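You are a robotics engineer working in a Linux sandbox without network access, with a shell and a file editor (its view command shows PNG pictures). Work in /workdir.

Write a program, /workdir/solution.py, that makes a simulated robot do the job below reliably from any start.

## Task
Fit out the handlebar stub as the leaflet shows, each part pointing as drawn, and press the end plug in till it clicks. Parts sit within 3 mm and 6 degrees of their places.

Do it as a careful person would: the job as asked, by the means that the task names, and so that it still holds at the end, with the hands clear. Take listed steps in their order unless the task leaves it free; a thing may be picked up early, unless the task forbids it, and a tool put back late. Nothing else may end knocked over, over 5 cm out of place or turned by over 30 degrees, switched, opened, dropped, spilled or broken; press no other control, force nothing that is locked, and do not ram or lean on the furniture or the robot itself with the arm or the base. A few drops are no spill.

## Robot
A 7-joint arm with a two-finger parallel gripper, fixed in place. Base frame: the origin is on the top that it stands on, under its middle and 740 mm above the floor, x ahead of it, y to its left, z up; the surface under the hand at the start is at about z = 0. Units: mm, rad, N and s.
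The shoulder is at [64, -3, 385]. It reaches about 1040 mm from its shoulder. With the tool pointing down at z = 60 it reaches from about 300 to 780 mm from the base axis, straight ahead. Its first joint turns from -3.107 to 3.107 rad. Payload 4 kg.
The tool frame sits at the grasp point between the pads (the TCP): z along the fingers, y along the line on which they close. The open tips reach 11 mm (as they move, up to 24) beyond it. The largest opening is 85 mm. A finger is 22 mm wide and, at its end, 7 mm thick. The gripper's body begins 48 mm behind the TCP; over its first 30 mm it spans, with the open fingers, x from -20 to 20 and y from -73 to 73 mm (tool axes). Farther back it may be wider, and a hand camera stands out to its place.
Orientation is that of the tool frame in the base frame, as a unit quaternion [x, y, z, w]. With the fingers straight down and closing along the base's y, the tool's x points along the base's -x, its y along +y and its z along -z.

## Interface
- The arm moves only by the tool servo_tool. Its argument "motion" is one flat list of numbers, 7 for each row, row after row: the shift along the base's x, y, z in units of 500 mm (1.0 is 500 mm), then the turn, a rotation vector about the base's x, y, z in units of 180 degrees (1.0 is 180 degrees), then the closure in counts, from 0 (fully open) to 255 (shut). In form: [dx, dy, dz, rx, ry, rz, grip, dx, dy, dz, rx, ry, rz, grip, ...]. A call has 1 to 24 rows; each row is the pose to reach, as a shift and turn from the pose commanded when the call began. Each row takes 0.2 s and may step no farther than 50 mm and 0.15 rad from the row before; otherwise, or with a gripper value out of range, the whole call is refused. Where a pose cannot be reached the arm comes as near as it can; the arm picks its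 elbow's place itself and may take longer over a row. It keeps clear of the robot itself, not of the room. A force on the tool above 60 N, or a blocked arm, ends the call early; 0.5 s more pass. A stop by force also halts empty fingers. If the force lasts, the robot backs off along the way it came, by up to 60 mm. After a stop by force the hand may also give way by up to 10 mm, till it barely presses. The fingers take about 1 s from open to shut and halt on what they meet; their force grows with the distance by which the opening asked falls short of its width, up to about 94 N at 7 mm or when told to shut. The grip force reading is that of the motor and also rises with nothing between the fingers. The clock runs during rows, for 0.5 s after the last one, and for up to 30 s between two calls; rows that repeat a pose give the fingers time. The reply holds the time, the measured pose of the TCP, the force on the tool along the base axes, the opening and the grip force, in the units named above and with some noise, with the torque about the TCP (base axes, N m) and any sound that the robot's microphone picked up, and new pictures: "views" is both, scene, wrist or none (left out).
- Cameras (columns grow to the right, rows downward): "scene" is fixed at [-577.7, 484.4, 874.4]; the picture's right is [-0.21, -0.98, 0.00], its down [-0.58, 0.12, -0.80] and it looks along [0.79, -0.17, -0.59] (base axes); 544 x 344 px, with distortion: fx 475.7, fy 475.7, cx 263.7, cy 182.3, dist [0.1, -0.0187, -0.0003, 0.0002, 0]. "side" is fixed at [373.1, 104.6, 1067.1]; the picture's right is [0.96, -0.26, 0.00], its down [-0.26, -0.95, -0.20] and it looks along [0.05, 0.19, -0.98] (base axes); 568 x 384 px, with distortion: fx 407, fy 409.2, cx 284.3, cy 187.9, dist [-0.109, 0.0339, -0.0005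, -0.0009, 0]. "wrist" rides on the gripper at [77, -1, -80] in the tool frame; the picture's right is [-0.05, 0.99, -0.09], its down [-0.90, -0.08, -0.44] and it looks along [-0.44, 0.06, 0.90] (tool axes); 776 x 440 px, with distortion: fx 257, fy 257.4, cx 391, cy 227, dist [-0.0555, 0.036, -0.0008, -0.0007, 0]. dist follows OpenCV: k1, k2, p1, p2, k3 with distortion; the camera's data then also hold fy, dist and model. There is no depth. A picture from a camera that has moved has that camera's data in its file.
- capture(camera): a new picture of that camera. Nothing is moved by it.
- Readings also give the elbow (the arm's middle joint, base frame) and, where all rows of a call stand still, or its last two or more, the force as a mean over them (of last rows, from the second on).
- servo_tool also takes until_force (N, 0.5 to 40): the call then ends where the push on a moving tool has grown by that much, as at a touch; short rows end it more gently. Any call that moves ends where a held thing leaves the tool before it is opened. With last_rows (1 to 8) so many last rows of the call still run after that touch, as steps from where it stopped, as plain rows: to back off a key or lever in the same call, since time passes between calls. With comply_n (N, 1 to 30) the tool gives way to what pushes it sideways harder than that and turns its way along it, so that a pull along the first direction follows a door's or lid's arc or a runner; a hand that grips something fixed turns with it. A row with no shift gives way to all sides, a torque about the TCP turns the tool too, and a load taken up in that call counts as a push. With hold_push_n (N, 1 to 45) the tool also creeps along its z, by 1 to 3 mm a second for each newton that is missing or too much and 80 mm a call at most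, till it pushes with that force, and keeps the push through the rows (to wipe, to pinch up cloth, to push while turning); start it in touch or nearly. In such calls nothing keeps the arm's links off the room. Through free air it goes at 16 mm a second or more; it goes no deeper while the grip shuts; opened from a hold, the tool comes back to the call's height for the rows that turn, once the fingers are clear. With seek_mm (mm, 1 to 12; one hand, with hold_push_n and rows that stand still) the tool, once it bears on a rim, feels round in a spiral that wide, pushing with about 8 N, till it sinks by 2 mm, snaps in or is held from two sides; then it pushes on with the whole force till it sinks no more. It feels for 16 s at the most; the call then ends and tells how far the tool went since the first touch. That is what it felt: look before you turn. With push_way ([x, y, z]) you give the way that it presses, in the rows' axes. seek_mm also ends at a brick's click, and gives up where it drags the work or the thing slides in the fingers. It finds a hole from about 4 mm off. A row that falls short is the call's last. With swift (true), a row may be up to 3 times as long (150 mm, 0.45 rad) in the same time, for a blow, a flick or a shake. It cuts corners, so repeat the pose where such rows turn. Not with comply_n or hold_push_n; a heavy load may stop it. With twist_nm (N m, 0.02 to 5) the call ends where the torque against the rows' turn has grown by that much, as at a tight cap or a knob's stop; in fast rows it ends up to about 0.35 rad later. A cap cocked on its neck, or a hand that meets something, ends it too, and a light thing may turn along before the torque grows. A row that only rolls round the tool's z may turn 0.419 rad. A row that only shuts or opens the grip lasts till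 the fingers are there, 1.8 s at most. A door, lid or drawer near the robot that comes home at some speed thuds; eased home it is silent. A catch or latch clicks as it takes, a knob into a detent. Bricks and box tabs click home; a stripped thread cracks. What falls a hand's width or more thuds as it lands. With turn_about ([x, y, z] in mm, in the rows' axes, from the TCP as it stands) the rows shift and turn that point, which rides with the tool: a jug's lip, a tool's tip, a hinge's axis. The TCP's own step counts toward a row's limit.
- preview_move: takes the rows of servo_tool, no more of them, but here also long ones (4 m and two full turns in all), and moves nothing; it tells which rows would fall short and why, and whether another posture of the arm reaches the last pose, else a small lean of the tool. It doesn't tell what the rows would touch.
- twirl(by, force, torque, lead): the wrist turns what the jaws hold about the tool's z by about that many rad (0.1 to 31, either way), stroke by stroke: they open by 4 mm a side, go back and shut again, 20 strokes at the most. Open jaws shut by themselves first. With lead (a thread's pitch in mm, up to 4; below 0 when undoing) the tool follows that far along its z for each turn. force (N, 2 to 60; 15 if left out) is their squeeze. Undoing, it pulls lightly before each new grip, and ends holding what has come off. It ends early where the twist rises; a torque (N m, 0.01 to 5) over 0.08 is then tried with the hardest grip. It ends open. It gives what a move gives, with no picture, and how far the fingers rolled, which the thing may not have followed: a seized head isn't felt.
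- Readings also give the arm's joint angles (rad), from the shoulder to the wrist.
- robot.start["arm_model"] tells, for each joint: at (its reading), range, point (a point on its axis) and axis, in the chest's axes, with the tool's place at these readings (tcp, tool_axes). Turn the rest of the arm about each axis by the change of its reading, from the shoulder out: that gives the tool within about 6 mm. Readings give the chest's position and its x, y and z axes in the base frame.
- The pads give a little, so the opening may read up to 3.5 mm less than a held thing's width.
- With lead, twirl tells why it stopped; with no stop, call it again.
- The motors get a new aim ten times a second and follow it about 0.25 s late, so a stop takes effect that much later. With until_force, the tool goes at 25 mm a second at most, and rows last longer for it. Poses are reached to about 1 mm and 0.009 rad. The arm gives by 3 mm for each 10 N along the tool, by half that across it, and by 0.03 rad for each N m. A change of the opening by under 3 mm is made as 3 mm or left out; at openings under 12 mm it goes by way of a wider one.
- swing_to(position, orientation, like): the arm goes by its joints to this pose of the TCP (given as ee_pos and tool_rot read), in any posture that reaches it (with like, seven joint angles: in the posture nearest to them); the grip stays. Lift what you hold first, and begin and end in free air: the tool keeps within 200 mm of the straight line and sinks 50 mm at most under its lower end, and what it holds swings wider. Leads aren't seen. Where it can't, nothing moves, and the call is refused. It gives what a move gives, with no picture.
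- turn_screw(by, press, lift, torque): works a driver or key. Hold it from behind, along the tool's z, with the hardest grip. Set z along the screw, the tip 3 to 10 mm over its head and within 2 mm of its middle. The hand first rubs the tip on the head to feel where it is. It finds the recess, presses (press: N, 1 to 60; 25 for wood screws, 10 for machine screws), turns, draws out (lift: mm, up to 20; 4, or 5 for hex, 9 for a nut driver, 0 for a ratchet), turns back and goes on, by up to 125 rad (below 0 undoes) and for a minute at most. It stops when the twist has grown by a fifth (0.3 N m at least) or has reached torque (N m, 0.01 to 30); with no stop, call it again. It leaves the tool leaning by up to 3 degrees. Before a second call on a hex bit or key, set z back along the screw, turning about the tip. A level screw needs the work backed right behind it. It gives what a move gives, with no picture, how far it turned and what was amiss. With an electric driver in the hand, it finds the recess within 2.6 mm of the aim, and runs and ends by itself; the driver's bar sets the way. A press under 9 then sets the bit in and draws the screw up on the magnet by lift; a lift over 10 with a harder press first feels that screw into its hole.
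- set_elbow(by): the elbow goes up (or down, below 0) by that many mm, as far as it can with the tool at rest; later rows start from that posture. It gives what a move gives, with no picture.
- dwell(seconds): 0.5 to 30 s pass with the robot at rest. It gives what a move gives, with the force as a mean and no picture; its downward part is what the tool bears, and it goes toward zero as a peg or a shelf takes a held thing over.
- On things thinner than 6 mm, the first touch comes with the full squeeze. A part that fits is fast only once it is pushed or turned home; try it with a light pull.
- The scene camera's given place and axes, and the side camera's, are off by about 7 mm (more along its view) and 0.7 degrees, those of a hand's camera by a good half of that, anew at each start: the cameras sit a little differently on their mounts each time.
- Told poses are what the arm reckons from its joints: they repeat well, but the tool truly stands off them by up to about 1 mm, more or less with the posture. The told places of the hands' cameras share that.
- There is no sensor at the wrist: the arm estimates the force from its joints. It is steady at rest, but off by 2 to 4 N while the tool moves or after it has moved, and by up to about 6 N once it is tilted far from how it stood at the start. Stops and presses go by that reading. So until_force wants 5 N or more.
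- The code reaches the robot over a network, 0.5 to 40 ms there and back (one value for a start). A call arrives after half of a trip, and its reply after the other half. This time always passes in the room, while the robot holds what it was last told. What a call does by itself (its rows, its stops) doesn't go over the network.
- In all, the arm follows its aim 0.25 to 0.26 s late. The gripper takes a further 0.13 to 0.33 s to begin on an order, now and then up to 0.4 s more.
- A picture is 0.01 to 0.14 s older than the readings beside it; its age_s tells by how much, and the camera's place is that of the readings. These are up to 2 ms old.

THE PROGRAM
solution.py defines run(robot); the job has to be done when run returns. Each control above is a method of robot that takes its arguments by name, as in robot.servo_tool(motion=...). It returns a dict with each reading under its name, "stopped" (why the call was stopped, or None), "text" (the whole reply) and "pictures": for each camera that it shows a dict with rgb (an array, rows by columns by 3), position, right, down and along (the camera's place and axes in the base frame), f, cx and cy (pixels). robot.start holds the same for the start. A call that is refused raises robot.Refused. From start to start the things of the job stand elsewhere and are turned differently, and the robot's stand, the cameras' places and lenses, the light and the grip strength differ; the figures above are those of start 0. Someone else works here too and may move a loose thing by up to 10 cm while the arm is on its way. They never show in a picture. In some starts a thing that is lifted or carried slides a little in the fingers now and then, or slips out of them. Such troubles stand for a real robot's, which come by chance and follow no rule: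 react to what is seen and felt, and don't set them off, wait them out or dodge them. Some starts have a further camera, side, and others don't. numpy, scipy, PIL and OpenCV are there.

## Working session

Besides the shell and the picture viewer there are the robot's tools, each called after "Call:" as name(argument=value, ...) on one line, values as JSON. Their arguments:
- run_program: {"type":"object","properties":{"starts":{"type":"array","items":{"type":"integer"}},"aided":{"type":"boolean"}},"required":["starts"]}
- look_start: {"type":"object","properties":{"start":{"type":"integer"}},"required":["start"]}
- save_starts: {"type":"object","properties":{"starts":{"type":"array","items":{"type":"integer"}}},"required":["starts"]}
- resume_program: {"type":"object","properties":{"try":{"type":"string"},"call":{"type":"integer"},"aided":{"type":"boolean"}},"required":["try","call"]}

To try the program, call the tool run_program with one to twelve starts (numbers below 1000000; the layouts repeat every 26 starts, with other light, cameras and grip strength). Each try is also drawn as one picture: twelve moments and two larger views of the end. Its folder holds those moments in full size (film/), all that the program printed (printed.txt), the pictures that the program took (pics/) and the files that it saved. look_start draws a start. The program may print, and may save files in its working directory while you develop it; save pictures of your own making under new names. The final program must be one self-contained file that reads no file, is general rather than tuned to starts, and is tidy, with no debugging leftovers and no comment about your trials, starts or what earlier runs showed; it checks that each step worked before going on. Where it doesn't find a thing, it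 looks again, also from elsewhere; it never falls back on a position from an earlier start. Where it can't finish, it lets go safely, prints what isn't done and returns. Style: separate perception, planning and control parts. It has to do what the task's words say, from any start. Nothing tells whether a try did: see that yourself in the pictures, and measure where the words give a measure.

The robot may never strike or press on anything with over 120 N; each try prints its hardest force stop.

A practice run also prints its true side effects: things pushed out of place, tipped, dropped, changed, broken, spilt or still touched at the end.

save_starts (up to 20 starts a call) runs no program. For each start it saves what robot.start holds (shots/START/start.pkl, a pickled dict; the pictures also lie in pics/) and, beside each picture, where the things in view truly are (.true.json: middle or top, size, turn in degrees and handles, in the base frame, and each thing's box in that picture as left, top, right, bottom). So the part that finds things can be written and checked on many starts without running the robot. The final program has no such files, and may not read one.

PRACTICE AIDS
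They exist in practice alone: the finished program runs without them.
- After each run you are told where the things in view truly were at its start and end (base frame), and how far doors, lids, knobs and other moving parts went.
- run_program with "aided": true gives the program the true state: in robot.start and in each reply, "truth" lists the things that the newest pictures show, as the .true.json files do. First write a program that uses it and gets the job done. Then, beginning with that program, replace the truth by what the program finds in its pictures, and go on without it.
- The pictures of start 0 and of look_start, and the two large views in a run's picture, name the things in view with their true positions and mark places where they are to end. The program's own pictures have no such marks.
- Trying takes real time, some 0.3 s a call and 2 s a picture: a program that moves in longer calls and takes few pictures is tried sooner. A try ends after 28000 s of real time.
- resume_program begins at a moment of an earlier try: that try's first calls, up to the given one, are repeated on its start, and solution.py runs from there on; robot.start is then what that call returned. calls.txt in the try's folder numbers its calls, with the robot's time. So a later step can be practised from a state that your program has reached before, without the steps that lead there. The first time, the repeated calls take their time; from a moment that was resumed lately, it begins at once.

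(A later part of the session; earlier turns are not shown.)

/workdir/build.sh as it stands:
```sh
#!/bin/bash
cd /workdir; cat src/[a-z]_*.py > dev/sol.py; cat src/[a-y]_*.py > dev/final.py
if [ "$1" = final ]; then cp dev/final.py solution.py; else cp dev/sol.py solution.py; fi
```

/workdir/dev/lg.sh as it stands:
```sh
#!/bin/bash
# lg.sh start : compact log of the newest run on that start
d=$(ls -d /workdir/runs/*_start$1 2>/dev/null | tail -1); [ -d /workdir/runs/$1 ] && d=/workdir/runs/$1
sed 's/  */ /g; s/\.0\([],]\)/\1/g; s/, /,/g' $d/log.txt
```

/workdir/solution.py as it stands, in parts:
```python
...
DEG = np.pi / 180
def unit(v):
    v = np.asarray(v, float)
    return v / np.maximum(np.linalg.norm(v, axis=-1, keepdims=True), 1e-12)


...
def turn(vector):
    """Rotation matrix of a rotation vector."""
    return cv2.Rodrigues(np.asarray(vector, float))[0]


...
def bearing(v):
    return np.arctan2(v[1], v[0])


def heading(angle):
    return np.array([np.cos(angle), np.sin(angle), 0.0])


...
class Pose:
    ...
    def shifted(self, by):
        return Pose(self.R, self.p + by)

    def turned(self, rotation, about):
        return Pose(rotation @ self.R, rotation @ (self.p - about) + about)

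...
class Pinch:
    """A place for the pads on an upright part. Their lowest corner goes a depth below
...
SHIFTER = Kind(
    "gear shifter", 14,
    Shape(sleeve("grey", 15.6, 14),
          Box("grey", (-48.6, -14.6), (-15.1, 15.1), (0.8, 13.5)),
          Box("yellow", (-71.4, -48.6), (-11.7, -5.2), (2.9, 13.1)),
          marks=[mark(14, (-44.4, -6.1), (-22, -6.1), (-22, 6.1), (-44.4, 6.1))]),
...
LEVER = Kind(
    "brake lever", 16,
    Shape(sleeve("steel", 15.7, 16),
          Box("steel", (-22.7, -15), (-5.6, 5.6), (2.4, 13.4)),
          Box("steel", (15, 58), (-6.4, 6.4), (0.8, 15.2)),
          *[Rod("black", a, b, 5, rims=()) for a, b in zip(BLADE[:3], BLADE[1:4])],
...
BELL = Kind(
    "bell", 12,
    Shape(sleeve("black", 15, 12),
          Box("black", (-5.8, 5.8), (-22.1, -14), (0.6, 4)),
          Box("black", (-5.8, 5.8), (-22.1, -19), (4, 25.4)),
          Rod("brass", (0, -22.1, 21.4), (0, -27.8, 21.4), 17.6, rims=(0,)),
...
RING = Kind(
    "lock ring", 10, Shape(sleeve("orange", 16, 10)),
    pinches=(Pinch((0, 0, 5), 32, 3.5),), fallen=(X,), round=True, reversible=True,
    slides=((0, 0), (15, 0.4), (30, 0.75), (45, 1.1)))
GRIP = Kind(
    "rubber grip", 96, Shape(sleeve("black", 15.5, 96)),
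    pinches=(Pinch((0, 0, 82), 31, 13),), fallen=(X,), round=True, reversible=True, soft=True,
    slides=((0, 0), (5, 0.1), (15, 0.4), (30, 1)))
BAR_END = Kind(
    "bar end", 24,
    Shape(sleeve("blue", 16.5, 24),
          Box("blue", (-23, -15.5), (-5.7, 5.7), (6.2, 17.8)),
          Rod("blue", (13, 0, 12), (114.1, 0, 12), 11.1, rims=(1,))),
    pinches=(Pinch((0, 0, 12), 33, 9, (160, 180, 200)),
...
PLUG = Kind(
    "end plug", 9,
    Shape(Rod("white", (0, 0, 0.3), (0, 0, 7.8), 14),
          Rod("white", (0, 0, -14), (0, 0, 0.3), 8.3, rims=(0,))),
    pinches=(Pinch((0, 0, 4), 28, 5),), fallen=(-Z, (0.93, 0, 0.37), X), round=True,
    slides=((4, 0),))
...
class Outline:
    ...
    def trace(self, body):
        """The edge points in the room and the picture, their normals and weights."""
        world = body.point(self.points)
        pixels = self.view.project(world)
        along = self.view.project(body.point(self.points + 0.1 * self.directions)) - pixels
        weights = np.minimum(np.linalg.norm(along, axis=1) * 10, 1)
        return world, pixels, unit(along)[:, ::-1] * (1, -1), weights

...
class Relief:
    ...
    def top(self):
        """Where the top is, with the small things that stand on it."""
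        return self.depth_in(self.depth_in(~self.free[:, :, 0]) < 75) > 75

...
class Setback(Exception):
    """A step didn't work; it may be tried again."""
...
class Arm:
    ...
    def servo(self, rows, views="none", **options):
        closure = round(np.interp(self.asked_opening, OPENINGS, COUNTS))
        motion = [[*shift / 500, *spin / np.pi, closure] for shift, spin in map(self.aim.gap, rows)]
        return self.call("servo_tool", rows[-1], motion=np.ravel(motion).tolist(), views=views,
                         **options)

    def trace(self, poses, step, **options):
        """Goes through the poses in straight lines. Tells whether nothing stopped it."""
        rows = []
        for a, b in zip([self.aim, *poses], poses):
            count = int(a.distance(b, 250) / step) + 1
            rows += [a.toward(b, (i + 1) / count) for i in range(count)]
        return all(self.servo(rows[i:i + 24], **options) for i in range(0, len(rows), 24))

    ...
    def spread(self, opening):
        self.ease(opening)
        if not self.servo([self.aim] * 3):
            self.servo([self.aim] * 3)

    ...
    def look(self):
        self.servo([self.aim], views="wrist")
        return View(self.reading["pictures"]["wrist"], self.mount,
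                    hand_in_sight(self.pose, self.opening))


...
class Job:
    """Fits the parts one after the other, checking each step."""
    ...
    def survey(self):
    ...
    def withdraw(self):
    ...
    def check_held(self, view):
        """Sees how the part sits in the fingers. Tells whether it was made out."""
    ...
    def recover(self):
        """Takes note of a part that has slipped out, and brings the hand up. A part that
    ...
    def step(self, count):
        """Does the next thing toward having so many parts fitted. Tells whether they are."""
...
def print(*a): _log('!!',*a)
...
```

Call:
run_program(starts=[18,19,12,20], aided=true)

```text
start 18: the program ran to its end; ended at 133 s after 56 calls; force stops 0; side effects: none; picture: runs/045_start18/film.png
truly, at the start (base frame, mm): gear shifter middle [429.0, 142.0, -3.0], turned 25.0 degrees; brake lever middle [662.0, 149.0, 42.0], turned 164.0 degrees; brass bell middle [537.0, 269.0, 10.0], turned 21.0 degrees; lock ring middle [704.0, 386.0, -4.0], turned 11.0 degrees; rubber grip middle [342.0, 249.0, 37.0], turned 107.0 degrees; lock ring middle [338.0, 328.0, -4.0], turned -78.0 degrees; blue bar end middle [800.0, 218.0, 2.0], turned -53.0 degrees; end plug middle [296.0, 67.0, 2.0], turned 56.0 degrees; brass thumb nut middle [169.0, 229.0, 103.0], turned 2.0 degrees; clamping flange middle [169.0, 229.0, 89.0], turned 2.0 degrees; felt wheel middle [169.0, 229.0, 76.0], turned 2.0 degrees
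truly, at the end (base frame, mm): gear shifter middle [429.0, 142.0, -3.0], turned 25.0 degrees; brake lever middle [662.0, 149.0, 42.0], turned 164.0 degrees; brass bell middle [537.0, 269.0, 10.0], turned 21.0 degrees; lock ring middle [704.0, 386.0, -4.0], turned 11.0 degrees; rubber grip middle [343.0, 249.0, 37.0], turned 109.0 degrees; lock ring middle [338.0, 328.0, -4.0], turned -78.0 degrees; blue bar end middle [800.0, 218.0, 2.0], turned -53.0 degrees; end plug middle [296.0, 67.0, 2.0], turned 56.0 degrees; brass thumb nut middle [169.0, 229.0, 103.0], turned 2.0 degrees; clamping flange middle [169.0, 229.0, 89.0], turned 2.0 degrees; felt wheel middle [169.0, 229.0, 76.0], turned 2.0 degrees; worn wheel middle [169.0, 229.0, 57.0], turned 2.0 degrees

start 19: the program ran to its end; ended at 131 s after 57 calls; force stops 0; side effects: none; picture: runs/045_start19/film.png
truly, at the start (base frame, mm): gear shifter middle [438.0, 400.0, 2.0], turned 114.0 degrees; brake lever middle [481.0, 175.0, 50.0], turned 28.0 degrees; brass bell middle [684.0, 324.0, 16.0], turned 137.0 degrees; lock ring middle [555.0, 349.0, 0.0], turned 23.0 degrees; rubber grip middle [593.0, 193.0, 45.0], turned 165.0 degrees; lock ring middle [521.0, 108.0, 0.0], turned -130.0 degrees; blue bar end middle [327.0, 268.0, 7.0], turned -134.0 degrees; end plug middle [660.0, 201.0, 7.0], turned -128.0 degrees; brass thumb nut middle [196.0, 236.0, 106.0], turned 3.0 degrees; clamping flange middle [196.0, 236.0, 93.0], turned 3.0 degrees; felt wheel middle [196.0, 236.0, 79.0], turned 3.0 degrees; worn wheel middle [196.0, 236.0, 61.0], turned 3.0 degrees; handlebar leaflet middle [564.0, 570.0, 121.0], turned 2.0 degrees; arbor shaft middle [196.0, 236.0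, 58.0], turned 3.0 degrees
truly, at the end (base frame, mm): gear shifter middle [438.0, 400.0, 2.0], turned 114.0 degrees; brake lever middle [481.0, 175.0, 50.0], turned 28.0 degrees; brass bell middle [684.0, 324.0, 16.0], turned 137.0 degrees; lock ring middle [555.0, 349.0, 0.0], turned 23.0 degrees; rubber grip middle [593.0, 192.0, 45.0], turned 159.0 degrees; lock ring middle [521.0, 108.0, 0.0], turned -130.0 degrees; blue bar end middle [327.0, 268.0, 7.0], turned -134.0 degrees; end plug middle [660.0, 201.0, 7.0], turned -128.0 degrees

start 12: the program ran to its end; ended at 129 s after 56 calls; force stops 0; side effects: none; picture: runs/045_start12/film.png
truly, at the start (base frame, mm): gear shifter middle [615.0, 605.0, 1.0], turned 19.0 degrees; brake lever middle [449.0, 388.0, 50.0], turned -21.0 degrees; brass bell middle [572.0, 503.0, 15.0], turned -42.0 degrees; lock ring middle [506.0, 677.0, -1.0], turned -19.0 degrees; rubber grip middle [260.0, 515.0, 45.0], turned 11.0 degrees; lock ring middle [360.0, 597.0, -1.0], turned -178.0 degrees; blue bar end middle [288.0, 331.0, 6.0], turned -41.0 degrees; end plug middle [563.0, 371.0, 6.0], turned 165.0 degrees; arbor leaflet middle [-100.0, 443.0, 136.0], turned 43.0 degrees; brass thumb nut middle [204.0, 289.0, 113.0], turned 43.0 degrees; clamping flange middle [204.0, 289.0, 99.0], turned 43.0 degrees; felt wheel middle [204.0, 289.0, 85.0], turned 43.0 degrees; worn wheel middle [204.0, 289.0, 65.0], turned 43.0 degrees
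truly, at the end (base frame, mm): gear shifter middle [615.0, 605.0, 1.0], turned 19.0 degrees; brake lever middle [449.0, 388.0, 50.0], turned -21.0 degrees; brass bell middle [572.0, 503.0, 15.0], turned -42.0 degrees; lock ring middle [506.0, 677.0, -1.0], turned -19.0 degrees; rubber grip middle [263.0, 514.0, 45.0], turned 10.0 degrees; lock ring middle [360.0, 597.0, -1.0], turned -178.0 degrees; blue bar end middle [288.0, 331.0, 6.0], turned -41.0 degrees; end plug middle [563.0, 371.0, 6.0], turned 165.0 degrees; brass thumb nut middle [204.0, 289.0, 113.0], turned 43.0 degrees; clamping flange middle [204.0, 289.0, 99.0], turned 43.0 degrees; felt wheel middle [204.0, 289.0, 85.0], turned 43.0 degrees; worn wheel middle [204.0, 289.0, 65.0], turned 43.0 degrees; handlebar leaflet middle [297.0, 808.0, 136.0], turned 43.0 degrees

start 20: the program ran to its end; ended at 137 s after 60 calls; force stops 0; side effects: none; picture: runs/045_start20/film.png
truly, at the start (base frame, mm): gear shifter middle [707.0, -316.0, 2.0], turned 131.0 degrees; brake lever middle [510.0, -220.0, 47.0], turned 150.0 degrees; brass bell middle [523.0, -342.0, 15.0], turned 146.0 degrees; lock ring middle [403.0, -83.0, 0.0], turned -43.0 degrees; rubber grip middle [532.0, 32.0, 42.0], turned 148.0 degrees; lock ring middle [404.0, 58.0, 0.0], turned 151.0 degrees; blue bar end middle [633.0, -163.0, 7.0], turned 136.0 degrees; end plug middle [354.0, -197.0, 7.0], turned -107.0 degrees
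truly, at the end (base frame, mm): gear shifter middle [707.0, -316.0, 2.0], turned 131.0 degrees; brake lever middle [510.0, -220.0, 47.0], turned 150.0 degrees; brass bell middle [523.0, -342.0, 15.0], turned 146.0 degrees; lock ring middle [403.0, -83.0, 0.0], turned -43.0 degrees; rubber grip middle [535.0, 32.0, 42.0], turned 142.0 degrees; lock ring middle [404.0, 58.0, 0.0], turned 151.0 degrees; blue bar end middle [633.0, -163.0, 7.0], turned 136.0 degrees; end plug middle [354.0, -197.0, 7.0], turned -107.0 degrees; brass thumb nut middle [264.0, 87.0, 102.0], turned -42.0 degrees; handlebar leaflet middle [779.0, 42.0, 124.0], turned -43.0 degrees; clamping flange middle [264.0, 87.0, 90.0], turned -42.0 degrees; felt wheel middle [264.0, 87.0, 77.0], turned -42.0 degrees; worn wheel middle [264.0, 87.0, 59.0], turned -42.0 degrees; arbor shaft middle [264.0, 87.0, 56.0], turned -42.0 degrees
```

```bash
cd /workdir && for s in 18 20 19 12; do dev/lg.sh $s | grep -E '!!|thud' | cut -c1-150 | head -30; echo; done
```

```text
!! TRY (40,15,0) 6.6 w5.6/35/F-0/c[35.2,-12.5,52.9]/t0/yaw-106 [0.75,0.41] ROUND
!! TRY (25,10,0) 5.0 w4.0/32/F1/c[26.4,-12.2,62.8]/t0/yaw135 [0.81,0.37] ROUND

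!! TRY (40,15,0) 6.7 w4.0/37/F5/c[37.2,-11.9,57]/t0/yaw-47 [0.7,0.39] ROUND
!! TRY (25,10,0) 5.1 w3.6/36/F2/c[28.9,-12.2,64.4]/t0/yaw-74 [0.75,0.37] ROUND

!! TRY (40,15,0) 7.2 w4.4/80/F0/c[39.1,-14.1,57.9]/t1/yaw134 [0.76,0.4] ROUND
!! TRY (25,10,0) 5.5 w4.0/80/F1/c[28.9,-13.9,67.4]/t0/yaw135 [0.82,0.38] ROUND

!! TRY (40,15,0) 7.4 w6.1/46/F4/c[37.5,-14.5,57]/t1/yaw-166 [0.75,0.42] ROUND
!! TRY (25,10,0) 5.6 w4.8/44/F1/c[28.5,-13.3,67.3]/t0/yaw177 [0.79,0.36] ROUND
```

```bash
cd /workdir && cat > dev/x_rock.py <<'EOF'

MODES=('rock','tilt','rock','tilt','rock','tilt')
EASES=(2.7,2.2,1.8,1.4,1.0,0.7)
LEAFLET_ORDER=(GRIP,SHIFTER,LEVER,BELL,RING,RING,BAR_END,PLUG)
object.__setattr__(GRIP,'slides',((80,0),))
object.__setattr__(GRIP,'pinches',(Pinch((0,0,86),31,10),))
def _only(self):
    self.survey(); sc=self.scene; arm=self.arm; n=[0]
    def thread(rim):
        W=self.hold.grasp.width; mode=MODES[n[0]]; n[0]+=1; T=[]; top=sc.tube_top
        def state(tag):
            t=[t for t in arm.reading['truth'] if 'grip' in t['name']]
            if not t: return T.append(tag+':gone')
            t=t[0]; tl=min(t['tilt'],180-t['tilt'])
            T.append(f"{tag}:{W-arm.opening:.1f}/{arm.reading['grip_force']:.1f}/z{t['centre'][2]-48*sc.stub.scale*np.cos(tl*DEG)-top[2]:.0f}/t{tl}")
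        try:
            p=arm.aim.shifted((rim-arm.aim.p[2])*Z); ax=unit(np.cross(p.R[:,1],Z)); a0=bearing(ax); z=0
            def at(z,tilt=0,side=0,off=0):
                d=heading(a0+side*DEG); return p.turned(turn(np.cross(Z,d)*tilt*DEG),top).shifted(off*d+z*Z)
            rigid=False
            for s in EASES:
                if mode=='rock':
                    z-=1; arm.trace([at(z)],1)
                    if arm.opening>W-s-3.3: arm.spread(W-s-5.5)
                    arm.spread(W-s); state(f'E{s}')
                    arm.servo([at(z-4*i/12,5,i*36) for i in range(12)]+[at(z-4)]); z-=4
                else:
                    if z==0: arm.trace([at(4,7,0,1.5)],6)
                    z-=1; arm.trace([at(z,7,0,1.5)],1)
                    if arm.opening>W-s-3.3: arm.spread(W-s-5.5)
                    arm.spread(W-s); state(f'E{s}')
                    z-=2; arm.trace([at(z,7,0,1.5)],0.7)
                state('m')
                arm.spread(W-7.5); state('g')
                arm.gripping=arm.reading['grip_force']>1
                if not arm.gripping: T.append('FELL'); raise Setback('fell')
                if arm.opening>W-3.6: rigid=True; break
            T.append('RIGID' if rigid else 'NEVER')
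        finally: print('TRY',mode,*T)
        self.check_held(arm.look())
        self.hold.offers=0; self.withdraw(); raise Setback('next')
    self.coax_on=thread
    for _ in range(24):
        try:
            if n[0]>=len(MODES) and not self.hold or sc.stack: break
            self.step(1)
        except Impasse: break
        except Setback as e:
            print(e)
    self.recover()
Job.run=_only
EOF
./build.sh; cat dev/x_rock.py >> solution.py
```

```text
(no output)
```

Call:
run_program(starts=[24,9,8,10], aided=true)

```text
start 24: the program ran to its end; ended at 1411 s after 612 calls; force stops 0; side effects: stub grip was dropped, not set down; picture: runs/046_start24/film.png
truly, at the start (base frame, mm): gear shifter middle [640.0, 256.0, 3.0], turned 123.0 degrees; brake lever middle [354.0, 311.0, 52.0], turned 141.0 degrees; brass bell middle [762.0, 280.0, 17.0], turned -48.0 degrees; lock ring middle [568.0, 283.0, 1.0], turned 11.0 degrees; rubber grip middle [636.0, 192.0, 47.0], turned 0.0 degrees; lock ring middle [741.0, 183.0, 1.0], turned -127.0 degrees; blue bar end middle [446.0, 329.0, 9.0], turned -107.0 degrees; end plug middle [415.0, 225.0, 8.0], turned -45.0 degrees; brass thumb nut middle [219.0, 216.0, 100.0], turned -4.0 degrees; clamping flange middle [219.0, 216.0, 88.0], turned -4.0 degrees; felt wheel middle [219.0, 216.0, 75.0], turned -4.0 degrees
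truly, at the end (base frame, mm): gear shifter middle [637.0, 262.0, 3.0], turned 115.0 degrees; brake lever middle [344.0, 380.0, 52.0], turned -150.0 degrees; brass bell middle [831.0, 173.0, 17.0], turned -45.0 degrees; lock ring middle [568.0, 283.0, 1.0], turned 11.0 degrees; rubber grip middle [406.0, 248.0, 13.0], turned 70.0 degrees; lock ring middle [741.0, 183.0, 1.0], turned -127.0 degrees; blue bar end middle [567.0, -3.0, 9.0], turned 30.0 degrees; end plug middle [475.0, 338.0, 11.0], turned 88.0 degrees; brass thumb nut middle [219.0, 216.0, 100.0], turned -4.0 degrees; clamping flange middle [219.0, 216.0, 88.0], turned -4.0 degrees

start 9: the program ran to its end; ended at 1185 s after 533 calls; force stops 0; side effects: stub grip is still touched; picture: runs/046_start9/film.png
truly, at the start (base frame, mm): gear shifter middle [670.0, 9.0, -2.0], turned -61.0 degrees; brake lever middle [633.0, 224.0, 40.0], turned 163.0 degrees; brass bell middle [593.0, 85.0, 10.0], turned 94.0 degrees; lock ring middle [805.0, 149.0, -4.0], turned 159.0 degrees; rubber grip middle [436.0, 208.0, 36.0], turned 177.0 degrees; lock ring middle [375.0, 252.0, -4.0], turned -128.0 degrees; blue bar end middle [497.0, 290.0, 3.0], turned 49.0 degrees; end plug middle [377.0, 116.0, 2.0], turned -33.0 degrees
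truly, at the end (base frame, mm): gear shifter middle [670.0, 9.0, -2.0], turned -61.0 degrees; brake lever middle [635.0, 225.0, 40.0], turned 161.0 degrees; brass bell middle [593.0, 85.0, 10.0], turned 94.0 degrees; lock ring middle [805.0, 149.0, -4.0], turned 159.0 degrees; rubber grip middle [492.0, 184.0, 228.0], turned -4.0 degrees; lock ring middle [375.0, 252.0, -4.0], turned -128.0 degrees; blue bar end middle [448.0, 328.0, 3.0], turned 0.0 degrees; end plug middle [373.0, 111.0, 2.0], turned -34.0 degrees; brass thumb nut middle [202.0, 177.0, 100.0], turned -1.0 degrees; clamping flange middle [202.0, 177.0, 87.0], turned -1.0 degrees; felt wheel middle [202.0, 177.0, 74.0], turned -1.0 degrees; worn wheel middle [202.0, 177.0, 56.0], turned -1.0 degrees; handlebar leaflet middle [642.0, 495.0, 124.0], turned -3.0 degrees

start 8: the program ran to its end; ended at 1154 s after 508 calls; force stops 0; side effects: none; picture: runs/046_start8/film.png
truly, at the start (base frame, mm): gear shifter middle [571.0, 126.0, 6.0], turned -112.0 degrees; brake lever middle [515.0, 429.0, 53.0], turned 165.0 degrees; brass bell middle [673.0, 349.0, 19.0], turned -68.0 degrees; lock ring middle [409.0, 79.0, 4.0], turned 85.0 degrees; rubber grip middle [394.0, 207.0, 48.0], turned -64.0 degrees; lock ring middle [598.0, 257.0, 4.0], turned 67.0 degrees; blue bar end middle [344.0, 353.0, 11.0], turned -85.0 degrees; end plug middle [697.0, 160.0, 11.0], turned 95.0 degrees; brass thumb nut middle [178.0, 266.0, 102.0], turned -1.0 degrees; clamping flange middle [178.0, 266.0, 90.0], turned -1.0 degrees; felt wheel middle [178.0, 266.0, 78.0], turned -1.0 degrees; worn wheel middle [178.0, 266.0, 61.0], turned -1.0 degrees; handlebar leaflet middle [641.0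, 576.0, 132.0], turned -3.0 degrees
truly, at the end (base frame, mm): gear shifter middle [574.0, 122.0, 6.0], turned -103.0 degrees; brake lever middle [515.0, 429.0, 53.0], turned 165.0 degrees; brass bell middle [673.0, 349.0, 19.0], turned -68.0 degrees; lock ring middle [409.0, 79.0, 4.0], turned 85.0 degrees; rubber grip middle [647.0, 2.0, 48.0], turned -135.0 degrees; lock ring middle [605.0, 256.0, 4.0], turned 69.0 degrees; blue bar end middle [344.0, 417.0, 11.0], turned 120.0 degrees; end plug middle [697.0, 160.0, 11.0], turned 95.0 degrees

start 10: the program ran to its end; ended at 1122 s after 518 calls; force stops 0; side effects: none; picture: runs/046_start10/film.png
truly, at the start (base frame, mm): gear shifter middle [393.0, 158.0, 3.0], turned 2.0 degrees; brake lever middle [206.0, 405.0, 48.0], turned 97.0 degrees; brass bell middle [670.0, 459.0, 15.0], turned -60.0 degrees; lock ring middle [376.0, 457.0, 1.0], turned -9.0 degrees; rubber grip middle [318.0, 259.0, 44.0], turned -92.0 degrees; lock ring middle [491.0, 414.0, 1.0], turned -39.0 degrees; blue bar end middle [704.0, 301.0, 7.0], turned -62.0 degrees; end plug middle [331.0, 184.0, 7.0], turned 73.0 degrees
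truly, at the end (base frame, mm): gear shifter middle [393.0, 158.0, 3.0], turned 2.0 degrees; brake lever middle [206.0, 405.0, 48.0], turned 97.0 degrees; brass bell middle [670.0, 459.0, 15.0], turned -60.0 degrees; lock ring middle [376.0, 457.0, 1.0], turned -9.0 degrees; rubber grip middle [566.0, 80.0, 44.0], turned 139.0 degrees; lock ring middle [491.0, 414.0, 1.0], turned -39.0 degrees; blue bar end middle [704.0, 302.0, 7.0], turned -63.0 degrees; end plug middle [331.0, 184.0, 7.0], turned 73.0 degrees
```

```bash
cd /workdir && for s in 24 9 8 10; do dev/lg.sh $s | grep -E '!!|thud' | grep -v next | cut -c1-420 | head -30; echo; done
```

```text
 #53 118s servo 3r [0,0,0] -> [512.5,208.6,312.7] F [1,0,1] w 30.4 0.0 thud,thud 
!! TRY rock E2.7:3.1/2.0/z2/t4 m:3.1/0.9/z1/t7 g:8.1/5.5/z3/t7 E2.2:2.3/0.0/z-200/t82 m:2.3/0.1/z-202/t90 g:7.3/0.4/z-202/t90 FELL
!! fell
 #156 359s servo 3r [0,0,0] -> [495.5,209.3,315.7] F [0,-0,2] w 29.6 0.1 thud,thud 
!! TRY tilt E2.7:3.1/0.1/z-206/t43 m:3.1/0.5/z-201/t90 g:7.0/0.2/z-201/t90 FELL
!! fell
!! it slid in the fingers
 #250 566s servo 13r [0,0,-4] -> [508.8,208.4,306.7] F [0,-0,2] w 30.4 0.1 thud,thud 
!! TRY rock E2.7:3.1/1.0/z1/t0 m:3.1/1.5/z2/t1 g:8.1/5.7/z3/t1 E2.2:2.3/1.6/z0/t10 m:2.3/0.1/z-201/t90 g:7.3/0.1/z-201/t90 FELL
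!! fell
 #335 755s servo 3r [0,0,0] -> [494.8,209.9,315.1] F [1,0,1] w 30.4 0.1 thud,thud 
!! TRY tilt E2.7:2.3/0.1/z-202/t81 m:2.3/0.2/z-201/t90 g:7.3/0.1/z-201/t90 FELL
!! fell
 #442 1000s servo 3r [0,0,0] -> [509,208.4,310.8] F [1,-1,2] w 30.4 0.0 thud 
!! TRY rock E2.7:3.1/0.8/z2/t2 m:2.7/1.5/z1/t2 g:8.1/6.1/z3/t2 E2.2:2.3/0.0/z-173/t86 m:2.3/0.0/z-201/t90 g:7.0/0.1/z-201/t90 FELL
!! fell
!! it slid in the fingers
 #554 1266s servo 3r [0,0,0] -> [495.4,210.1,315.3] F [2,-1,1] w 30.0 0.0 thud,thud 
!! TRY tilt E2.7:2.7/0.0/z-201/t90 m:2.3/0.0/z-201/t90 g:7.3/0.1/z-201/t90 FELL
!! fell

 #58 122s servo 3r [0,0,0] -> [492,183.6,262.3] F [-1,0,1] w 26.8 0.0 thud 
!! TRY rock E2.7:1.9/2.4/z1/t1 m:1.9/2.3/z1/t0 g:6.3/3.8/z2/t0 E2.2:2.3/0.9/z1/t1 m:2.3/1.7/z1/t1 g:6.3/4.4/z2/t1 E1.8:1.5/0.0/z-141/t71 m:1.5/0.1/z-174/t90 g:7.5/0.0/z-174/t90 FELL
!! fell
 #166 387s servo 3r [0,0,0] -> [478.9,184,271.2] F [0,-0,-0] w 25.6 0.1 thud 
!! TRY tilt E2.7:2.7/0.1/z-170/t88 m:3.1/0.0/z-174/t90 g:7.1/0.1/z-174/t90 FELL
!! fell
 #255 584s servo 13r [0,0,-4] -> [494.3,184,266.3] F [0,1,0] w 25.6 0.0 thud 
!! TRY rock E2.7:2.3/1.2/z2/t3 m:2.3/1.3/z1/t5 g:6.3/4.7/z2/t5 E2.2:2.3/1.2/z2/t10 m:2.7/0.0/z-174/t90 g:7.5/0.0/z-174/t90 FELL
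!! fell
 #339 778s servo 3r [0,0,0] -> [479.4,184,271.5] F [-0,0,-0] w 26.0 0.0 thud 
!! TRY tilt E2.7:2.3/0.1/z-174/t90 m:2.3/0.2/z-174/t90 g:7.5/0.1/z-174/t90 FELL
!! fell
!! TRY rock E2.7:2.3/1.9/z2/t0 m:2.3/2.1/z1/t1 g:6.7/4.5/z2/t0 E2.2:1.5/1.8/z1/t1 m:1.5/2.1/z1/t0 g:6.7/4.7/z2/t0 E1.8:1.5/1.3/z1/t1 m:1.5/1.0/z1/t1 g:6.7/4.8/z2/t1 E1.4:1.5/1.7/z1/t2 m:1.5/1.5/z1/t2 g:6.7/5.1/z2/t2 E1.0:0.7/1.0/z-1/t7 m:0.7/1.8/z-8/t2 g:0.4/40.7/z-8/t1 RIGID
 #477 1068s servo 3r [0,0,0] -> [479.1,184.3,271.5] F [-0,0,1] w 25.2 0.0 thud 
!! TRY tilt E2.7:3.1/0.0/z-184/t15 m:gone g:gone FELL
!! fell
!! ^^

 #52 119s servo 13r [0,0,-4] -> [471.1,270.8,307] F [-2,-4,0] w 28.4 0.0 thud 
!! TRY rock E2.7:2.1/1.1/z-2/t10 m:3.2/0.0/z-194/t90 g:7.2/0.1/z-194/t90 FELL
!! fell
!! it slid in the fingers
!! things aren't where they were
!! it slid in the fingers
!! TRY tilt E2.7:2.3/2.2/z-1/t10 m:2.1/2.9/z-1/t10 g:2.8/12.2/z-1/t11 RIGID
 #184 395s servo 3r [0,0,0] -> [468,271.4,308] F [-2,-2,2] w 28.8 0.1 thud 
!! TRY rock E2.7:2.8/0.1/z-191/t61 m:2.8/0.1/z-194/t90 g:7.7/0.0/z-194/t90 FELL
!! fell
 #269 590s servo 3r [0,0,0] -> [454.2,271.3,306.7] F [-2,-2,1] w 28.4 0.0 thud,thud 
!! TRY tilt E2.7:3.2/0.0/z-171/t89 m:3.2/0.1/z-194/t90 g:7.2/0.1/z-194/t90 FELL
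!! fell
!! TRY rock E2.7:2.3/1.8/z1/t2 m:1.6/4.4/z-2/t4 g:1.6/22.2/z-2/t4 RIGID
 #383 868s swing -> [568,-12,380.9] F [-1,-2,-0] w 23.9 0.2 thud 
!! it slipped out of the fingers
 #450 1019s servo 3r [0,0,0] -> [454.3,271.3,307.2] F [-2,-3,1] w 28.8 0.3 thud,thud 
!! TRY tilt E2.7:2.8/0.3/z-194/t90 m:2.8/0.0/z-195/t90 g:7.7/0.1/z-195/t90 FELL
!! fell

 #54 126s servo 3r [0,0,0] -> [407,302.6,302] F [1,0,-0] w 28.8 0.0 thud,thud 
!! TRY rock E2.7:2.2/0.0/z-195/t18 m:2.2/0.0/z-191/t90 g:7.5/0.1/z-191/t90 FELL
!! fell
 #109 261s swing -> [592.6,66.9,380.4] F [-2,-2,-2] w 26.0 0.1 thud the held thing left the tool; the commanded pose is now the measured one 
!! it slipped out of the fingers
!! TRY tilt E2.7:-0.2/15.9/z1/t7 m:-0.2/16.5/z-1/t7 g:-0.2/39.2/z-1/t7 RIGID
!! TRY rock E2.7:2.2/1.4/z0/t0 m:2.2/1.1/z-1/t1 g:7.0/6.0/z0/t1 E2.2:2.2/1.4/z0/t2 m:2.2/1.2/z-1/t2 g:7.0/5.7/z0/t2 E1.8:2.2/1.3/z0/t2 m:1.8/1.6/z-1/t1 g:7.0/4.9/z0/t1 E1.4:1.0/1.2/z-1/t2 m:1.5/2.3/z-2/t5 g:1.0/37.7/z-2/t5 RIGID
 #253 546s servo 3r [0,0,0] -> [390.4,301.6,303.1] F [-1,-1,-1] w 28.0 0.0 thud 
!! TRY tilt E2.7:3.0/0.0/z-189/t53 m:3.0/0.0/z-191/t90 g:7.8/0.0/z-191/t90 FELL
!! fell
!! it slipped out of the fingers
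 #367 797s servo 3r [0,0,0] -> [407.5,302.6,292.8] F [-1,-1,-1] w 29.5 0.1 thud 
!! TRY rock E2.7:2.2/0.9/z0/t2 m:2.2/2.5/z-1/t3 g:7.0/5.4/z0/t3 E2.2:2.2/1.6/z-0/t8 m:2.2/1.4/z-1/t11 g:7.5/4.7/z1/t11 E1.8:1.5/0.1/z-191/t75 m:1.5/0.2/z-191/t90 g:7.5/0.0/z-191/t90 FELL
!! fell
!! it slid in the fingers
!! things aren't where they were
!! the hand didn't come clear
 #460 988s servo 3r [0,0,0] -> [390.4,301.6,299.4] F [-1,-1,-0] w 28.5 0.1 thud,thud 
!! TRY tilt E2.7:2.5/0.1/z-191/t72 m:2.5/0.0/z-191/t90 g:7.5/0.0/z-191/t90 FELL
!! fell
```

```bash
cd /workdir && cat dev/x_grip9.py; for d in runs/03[6-9]_*; do echo "== $d"; grep -h 'TRY' $d/log.txt | cut -c1-260 | head -4; done
```

```text
MODES=(2.8,3.3,2.4,4.5,2.8,3.3)
object.__setattr__(GRIP,'pinches',(Pinch((0,0,70),31,19),))
object.__setattr__(GRIP,'slides',((40,0),))
def _only(self):
    self.survey(); sc=self.scene; arm=self.arm
    for p in sc.parts[:4]: sc.stack.append(p); p.body=sc.seat(p)
    n=[0]
    def bottom(): return self.track_held().body.pose.p-sc.tube_top
    def thread(rim):
        W=self.hold.grasp.width; sq=MODES[n[0]]; n[0]+=1; T=[]; arm.cradling=False
        b=self.track_held().body
        p=arm.aim.shifted((rim-arm.aim.p[2])*Z); c=p@self.hold.grasp.tool.inverse()
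        def at(z,t): return p.turned(turn(Z*t*DEG),c.p).shifted(z*Z)
        def note(a):
            t=[t for t in arm.reading['truth'] if 'grip' in t['name']][0]
            T.append(f"{a}:{W-arm.opening:.1f}/{arm.reading['grip_force']:.0f}/F{arm.load:.0f}/z{t['centre'][2]-48*sc.stub.scale-sc.tube_top[2]:.0f}/t{t['tilt']}".replace(' ',''))
        note('air'); arm.trace([at(-2,0)],1); note('rest'); z=-2
        for k in range(9):
            if arm.reading['grip_force']>7 and W-arm.opening<1.3 or arm.load>22: break
            rows=[]
            for s in (.5,1,.5,0,-.5,-1,-.5,0): z-=0.45; rows.append(at(z,s*15))
            arm.servo(rows); note(f'{-z:.0f}')
        arm.trace([at(z-4,0)],1,until_force=8); note('sink')
        print('TRY',sq,*T)
        self.check_held(arm.look())
        self.hold.offers=0; arm.grip(W,True); self.withdraw(); raise Setback('next')
    self.thread_on=thread
    def cradle(w): arm.spread(w-MODES[n[0]]); arm.cradling=True
    self.arm.cradle=cradle
    for _ in range(24):
        try:
            self.stack_checked=True
            if n[0]>=6 and not self.hold or len(sc.stack)!=4: break
            self.recover(); self.stack_checked=True
            if len(sc.stack)==4: self.step(5)
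        except Impasse: break
        except Setback as e:
            print(e)
    self.recover()
Job.run=_only
== runs/036_start10
!! TRY air:5.8/4/z4/t0 rest:5.8/4/z0/t0 3.1:2.5/2/z-1/t2 3.1:2.5/1/z-1/t2 -1:-1.0/0/z-5/t8
!! TRY air:4.2/3/z3/t0 rest:4.2/2/z0/t0 4.5:4.2/2/z0/t1 1.4:1.0/1/z-3/t0 1.4:1.0/2/z-13/t1
!! TRY air:6.2/4/z4/t0 rest:6.2/4/z0/t1 3.1:3.0/0/z-1/t2 3.1:2.5/2/z-1/t2 -1:-1.0/0/z-5/t14
!! TRY air:4.2/2/z4/t0 rest:4.2/2/z0/t0 4.5:4.2/3/z0/t0 1.4:1.0/2/z-11/t2 1.4:1.0/1/z-16/t0
== runs/036_start18
!! TRY air:5.9/2/z4/t0 rest:5.9/2/z1/t0 3.1:2.1/4/z-1/t1 3.1:0.4/8/z-3/t0
!! TRY air:4.4/2/z4/t0 rest:3.2/5/z0/t0 4.5:3.2/6/z0/t1 1.4:0.4/5/z-7/t2 1.4:0.4/6/z-8/t1
!! TRY air:8.8/2/z3/t1 rest:8.8/3/z1/t1 3.1:2.4/3/z0/t1 3.1:-0.0/10/z-2/t2
!! TRY air:4.4/1/z4/t0 rest:4.4/2/z1/t0 4.5:4.0/2/z0/t2 1.4:0.4/3/z-3/t4 1.4:0.8/2/z-4/t5
== runs/036_start19
!! TRY air:6.0/3/z4/t1 rest:6.0/3/z1/t0 3.1:2.8/1/z-0/t0 3.1:2.8/1/z-0/t1 -1:-0.7/0/z-5/t14
!! TRY air:4.5/3/z4/t1 rest:3.9/2/z1/t1 4.5:3.9/2/z1/t1 1.4:0.8/4/z-2/t5 1.4:0.0/7/z-7/t4
!! TRY air:5.6/3/z4/t0 rest:5.6/2/z1/t0 3.1:2.4/1/z-0/t3 3.1:2.4/3/z-1/t4 -1:-1.3/0/z-252/t90thud,thud
!! TRY air:4.5/2/z3/t1 rest:3.9/3/z-0/t1 4.5:4.5/2/z1/t1 1.4:0.0/9/z-4/t5 1.4:0.0/8/z-6/t5
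== runs/036_start8
!! TRY air:4.9/4/z5/t0 rest:4.0/4/z-0/t0 3.1:4.4/4/z-0/t0 3.1:4.9/4/z-0/t0 -1:-1.2/0/z-10/t3
!! TRY air:3.2/2/z8/t2 rest:3.2/3/z2/t2 4.5:3.2/3/z-0/t3 1.4:0.4/0/z-242/t90thud 1.4:0.4/0/z-242/t90
!! TRY air:4.9/4/z5/t0 rest:4.4/5/z-0/t0 3.1:4.4/5/z-0/t0 3.1:2.3/1/z-0/t1 -1:-0.7/0/z-187/t0
!! TRY air:3.6/2/z5/t0 rest:3.6/2/z-0/t0 4.5:3.6/2/z-0/t1 1.4:0.8/0/z-187/t0 1.4:0.8/0/z-187/t0
== runs/037_start10
== runs/037_start13
== runs/037_start19
== runs/037_start8
== runs/038_start10
== runs/038_start12
== runs/038_start19
== runs/038_start8
== runs/039_start10
== runs/039_start18
== runs/039_start8
== runs/039_start9
```

```bash
cd /workdir && for d in runs/035_* runs/034_* runs/041_*; do echo "== $d"; grep -h 'TRY' $d/log.txt | cut -c1-330 | head -6; done
```

```text
== runs/035_start10
!! TRY 2.8 air:2.2/1/F-0/z4/t1 rest:2.2/3/F2/z-1/t2 6:3.0/0/F-1/z-221/t70 9:3.0/0/F0/z-239/t90 13:3.0/0/F0/z-239/t90 16:3.0/0/F-0/z-239/t90 20:3.0/0/F-0/z-239/t90 24:3.0/0/F1/z-239/t90 27:3.0/0/F1/z-239/t90 31:3.0/0/F0/z-239/t90 34:3.0/0/F-1/z-239/t90 sink:3.0/0/F-1/z-239/t90
== runs/035_start19
== runs/035_start8
!! TRY 2.8 air:2.3/2/F1/z7/t2 rest:2.3/2/F1/z-0/t2 6:2.3/2/F0/z-0/t3 9:2.3/2/F0/z-1/t4 13:2.1/3/F2/z-1/t3 16:1.2/4/F3/z-2/t2 20:1.2/5/F2/z-6/t2 24:1.2/6/F4/z-9/t2 27:1.2/5/F3/z-13/t2 31:0.4/7/F-0/z-17/t1 sink:0.4/7/F6/z-18/t2
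!! TRY 3.3 air:3.6/3/F1/z4/t0 rest:3.6/2/F3/z1/t0 6:3.6/2/F1/z-0/t0 9:3.6/3/F1/z-0/t1 13:3.2/4/F0/z-0/t1 16:3.6/3/F6/z-0/t1 20:2.1/3/F4/z1/t1 24:1.6/3/F8/z1/t1 27:1.6/4/F7/z1/t0 31:-1.6/12/F16/z-0/t1 sink:2.3/4/F1/z1/t1
!! TRY 2.4 air:2.3/2/F-0/z5/t0 rest:2.1/2/F2/z-1/t0 6:2.1/2/F0/z-1/t0 9:2.3/2/F0/z-0/t0 13:2.1/2/F-0/z-1/t1 16:0.8/6/F2/z-3/t2 20:0.4/8/F3/z-6/t1 sink:0.4/7/F7/z-8/t1
!! TRY 4.5 air:3.2/3/F-1/z7/t1 rest:3.2/2/F-0/z1/t1 6:3.2/3/F2/z-0/t4 9:3.2/3/F1/z-0/t3 13:3.2/4/F3/z-0/t3 16:3.2/4/F3/z-0/t2 20:3.2/4/F3/z-0/t2 24:3.6/3/F1/z-0/t2 27:4.0/3/F2/z-0/t2 31:3.6/3/F4/z-1/t3 34:5.1/0/F1/z-242/t90 sink:5.1/0/F0/z-242/t90
== runs/034_start10
!! TRY 3.0 air:2.2/1/F-1/z4/t0 rest:1.8/3/F-1/z-1/t0 tw:2.5/2/F1/z-1/t0 tw:2.5/3/F-0/z-1/t0 tw:2.5/2/F1/z-1/t0 peck:2.5/2/F1/z-1/t1 peck:2.5/3/F1/z-1/t1 peck:2.5/2/F0/z-1/t1 sink:2.5/2/F4/z0/t0
!! TRY 2.5 air:2.5/1/F0/z3/t0 rest:2.5/2/F2/z-1/t1 tw:2.5/2/F-1/z-1/t1 tw:2.5/2/F1/z-1/t1 tw:3.0/1/F-0/z-1/t0 peck:2.5/2/F2/z-1/t0 peck:2.2/3/F-1/z-1/t0 peck:2.2/3/F0/z-1/t1 sink:2.5/4/F3/z0/t0
!! TRY 3.4 air:3.5/2/F0/z4/t0 rest:3.0/3/F1/z-1/t1 tw:3.0/2/F-1/z0/t0 tw:3.0/4/F0/z-1/t0 tw:3.5/2/F-1/z0/t1 peck:3.0/5/F-0/z-1/t0 peck:3.0/2/F-0/z-1/t1 peck:3.0/4/F1/z-1/t0 sink:1.5/13/F3/z-1/t1
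!! TRY 3.0 air:2.5/1/F-1/z3/t180 rest:2.2/3/F-1/z-1/t180 tw:2.5/1/F2/z-1/t180 tw:2.5/1/F-1/z-1/t180 tw:2.5/2/F-0/z-1/t179 peck:2.2/4/F2/z-1/t179 peck:1.8/6/F3/z-1/t179 sink:2.5/3/F3/z-1/t180
!! TRY 2.5 air:2.2/1/F-2/z4/t180 rest:2.2/3/F0/z-1/t180 tw:2.2/2/F-1/z-1/t180 tw:2.5/2/F-1/z-1/t180 tw:2.5/2/F0/z-1/t180 peck:2.2/3/F-0/z-1/t180 peck:2.2/1/F-0/z-1/t180 peck:1.8/3/F1/z-1/t179 sink:2.2/2/F2/z-1/t179
!! TRY 2.0 air:1.8/2/F1/z6/t179 rest:1.5/1/F1/z0/t179 tw:1.5/2/F1/z-1/t177 tw:1.0/4/F0/z-2/t176 tw:-0.2/10/F-0/z-5/t176 sink:-0.2/10/F4/z-8/t175
== runs/034_start8
!! TRY 3.0 air:2.3/1/F-0/z5/t0 rest:2.3/2/F1/z-1/t0 tw:2.3/2/F-0/z-0/t0 tw:2.3/2/F1/z-0/t0 tw:2.3/1/F1/z-0/t1 peck:2.3/2/F0/z-1/t0 peck:2.1/3/F2/z-1/t0 peck:2.3/2/F1/z-0/t0 sink:2.3/2/F0/z-0/t1
== runs/034_start9
!! TRY 3.0 air:2.7/1/F1/z3/t0 rest:2.3/2/F-0/z1/t1 tw:0.4/13/F1/z-1/t1 sink:0.4/13/F0/z-7/t0
!! TRY 2.5 air:4.6/2/F-1/z4/t0 rest:4.6/3/F3/z2/t0 tw:0.4/10/F-1/z-0/t0 sink:0.4/11/F0/z-6/t0
!! TRY 3.4 air:3.5/3/F0/z3/t1 rest:3.1/4/F1/z1/t1 tw:0.4/17/F1/z-1/t1 sink:0.4/18/F0/z-6/t2
== runs/041_start24
!! TRY hook 25 (10,8,20):16.7/78/F1,0/z7/t20 (10,-2,20):16.7/77/F5,1/z0/t20 (7,-2,20):16.7/78/F11,3/z1/t21 (5,-2,20):15.5/82/F21,6/z0/t20 (3,-2,20):16.3/80/F19,7/z0/t20 (1,-2,20):16.7/81/F7,8/z1/t18 (-1,-2,20):16.7/77/F0,1/z8/t20 (-3,-2,20):16.7/77/F0,1/z7/t20 (0,-2,15):16.7/77/F0,0/z8/t15 (0,-2,8):16.7/78/F-0,0/z8/t8 (0,-2,0):1
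!! TRY tap 25 (30,5,0):16.3/74/F0,-0/z4/t0 (30,-8,0):16.3/75/F1,0/z-8/t0 (20,-8,0):16.3/75/F0,2/z-8/t0 (17,-8,0):16.3/74/F1,7/z-8/t1 (14,-8,0):16.3/74/F2,15/z-7/t3 (11,-8,0):15.5/79/F1,26/z-7/t5 (30,-8,0):16.7/73/F-2,5/z-7/t4 (30,5,0):16.7/73/F1,-1/z6/t4 (0,5,0):16.7/73/F0,0/z6/t4
!! TRY wedge 25 (10,8,20):16.7/66/F-0,-1/z8/t20 (10,-2,20):16.7/66/F12,5/z1/t20 (7,-2,20):16.7/66/F24,8/z2/t17 (5,-2,20):16.7/66/F25,7/z2/t17 (3,-2,20):16.7/66/F24,7/z2/t15 (1,-2,20):16.7/66/F24,7/z2/t14 (-1,-2,20):16.7/66/F22,6/z2/t12 (-3,-2,20):16.3/66/F22,6/z2/t11 (0,-2,15):16.3/66/F13,-2/z2/t8 (0,-2,8):16.3/66/F7,-0/z2/t1 (0
!! TRY hook 10 (10,8,20):8.9/7/F1,1/z8/t20 (10,-2,20):8.9/7/F4,1/z-0/t21 (7,-2,20):8.9/7/F2,0/z0/t20 (5,-2,20):8.9/7/F2,-0/z0/t20 (3,-2,20):8.9/6/F2,1/z0/t20 (1,-2,20):9.7/7/F4,2/z0/t19 (-1,-2,20):8.9/7/F3,3/z-0/t18 (-3,-2,20):8.9/7/F3,4/z1/t17 (0,-2,15):9.7/6/F1,2/z1/t14 (0,-2,8):8.9/6/F1,3/z2/t6 (0,-2,0):8.9/7/F0,-0/z2/t1 (0,-
!! TRY wedge 10 (10,8,20):9.7/7/F0,-2/z8/t20 (10,-2,20):9.7/8/F4,-1/z0/t20 (7,-2,20):9.7/8/F3,-0/z1/t19 (5,-2,20):9.7/6/F3,-1/z1/t18 (3,-2,20):9.7/8/F3,-0/z1/t16 (1,-2,20):9.7/8/F2,-0/z1/t15 (-1,-2,20):9.7/7/F3,-0/z2/t13 (-3,-2,20):9.7/7/F3,-1/z2/t12 (0,-2,15):9.7/8/F0,-1/z2/t8 (0,-2,8):9.7/8/F0,-2/z2/t1 (0,-2,0):9.7/8/F1,-1/z5/
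== runs/041_start9
!! TRY hook 25 (10,8,20):14.3/64/F-0,0/z9/t20 (10,-2,20):14.3/64/F6,-1/z1/t20 (7,-2,20):14.3/64/F11,5/z1/t19 (5,-2,20):14.3/64/F21,15/z1/t19 (3,-2,20):14.3/64/F30,22/z1/t19 (1,-2,20):14.3/64/F36,28/z1/t18 (-1,-2,20):13.9/64/F34,34/z1/t17 (-3,-2,20):11.5/62/F18,35/z1/t14 (0,-2,15):11.5/63/F-4,26/z2/t10 (0,-2,8):14.3/63/F-0,-1/z10
!! TRY tap 25 (30,5,0):14.3/60/F-0,-1/z5/t0 (30,-8,0):14.3/59/F0,0/z-8/t0 (20,-8,0):14.3/60/F1,1/z-8/t0 (17,-8,0):14.3/60/F0,-0/z-8/t0 (14,-8,0):14.3/58/F2,9/z-8/t1 (11,-8,0):14.3/59/F3,19/z-8/t3 (30,-8,0):14.3/59/F0,-0/z-7/t0 (30,5,0):14.3/60/F0,-1/z5/t1 (0,5,0):14.3/60/F-0,1/z4/t1
!! TRY wedge 25 (10,8,20):14.3/58/F-1,-1/z9/t20 (10,-2,20):14.3/58/F4,1/z1/t20 (7,-2,20):14.3/58/F14,11/z1/t18 (5,-2,20):14.3/58/F27,13/z1/t14 (3,-2,20):14.3/58/F40,12/z2/t12 (1,-2,20):14.3/59/F42,8/z2/t13 (-1,-2,20):14.3/58/F44,10/z1/t13 (-3,-2,20):14.3/58/F42,12/z2/t12 (0,-2,15):14.3/58/F39,5/z1/t7 (0,-2,8):14.3/58/F28,4/z2/t0
!! TRY hook 10 (10,8,20):8.7/7/F-0,-1/z8/t20 (10,-2,20):9.1/8/F4,-1/z-0/t20 (7,-2,20):8.7/10/F6,5/z1/t19 (5,-2,20):8.7/9/F5,2/z1/t19 (3,-2,20):9.1/8/F4,2/z1/t19 (1,-2,20):9.1/8/F3,5/z1/t19 (-1,-2,20):8.7/7/F3,4/z1/t17 (-3,-2,20):8.7/8/F3,4/z1/t16 (0,-2,15):8.7/8/F-2,3/z2/t13 (0,-2,8):8.7/8/F-1,1/z5/t8 (0,-2,0):8.7/7/F0,-0/z5/t1 
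!! TRY wedge 10 (10,8,20):8.7/8/F-0,-0/z9/t20 (10,-2,20):8.7/8/F4,1/z1/t20 (7,-2,20):8.7/7/F4,3/z1/t18 (5,-2,20):8.7/8/F4,3/z1/t17 (3,-2,20):8.7/8/F4,1/z2/t15 (1,-2,20):8.7/7/F5,3/z1/t13 (-1,-2,20):8.7/8/F5,3/z1/t11 (-3,-2,20):8.7/7/F4,1/z2/t10 (0,-2,15):8.7/8/F3,2/z1/t7 (0,-2,8):8.7/8/F-0,0/z2/t0 (0,-2,0):8.7/8/F-1,-0/z4/t8 (0,
```

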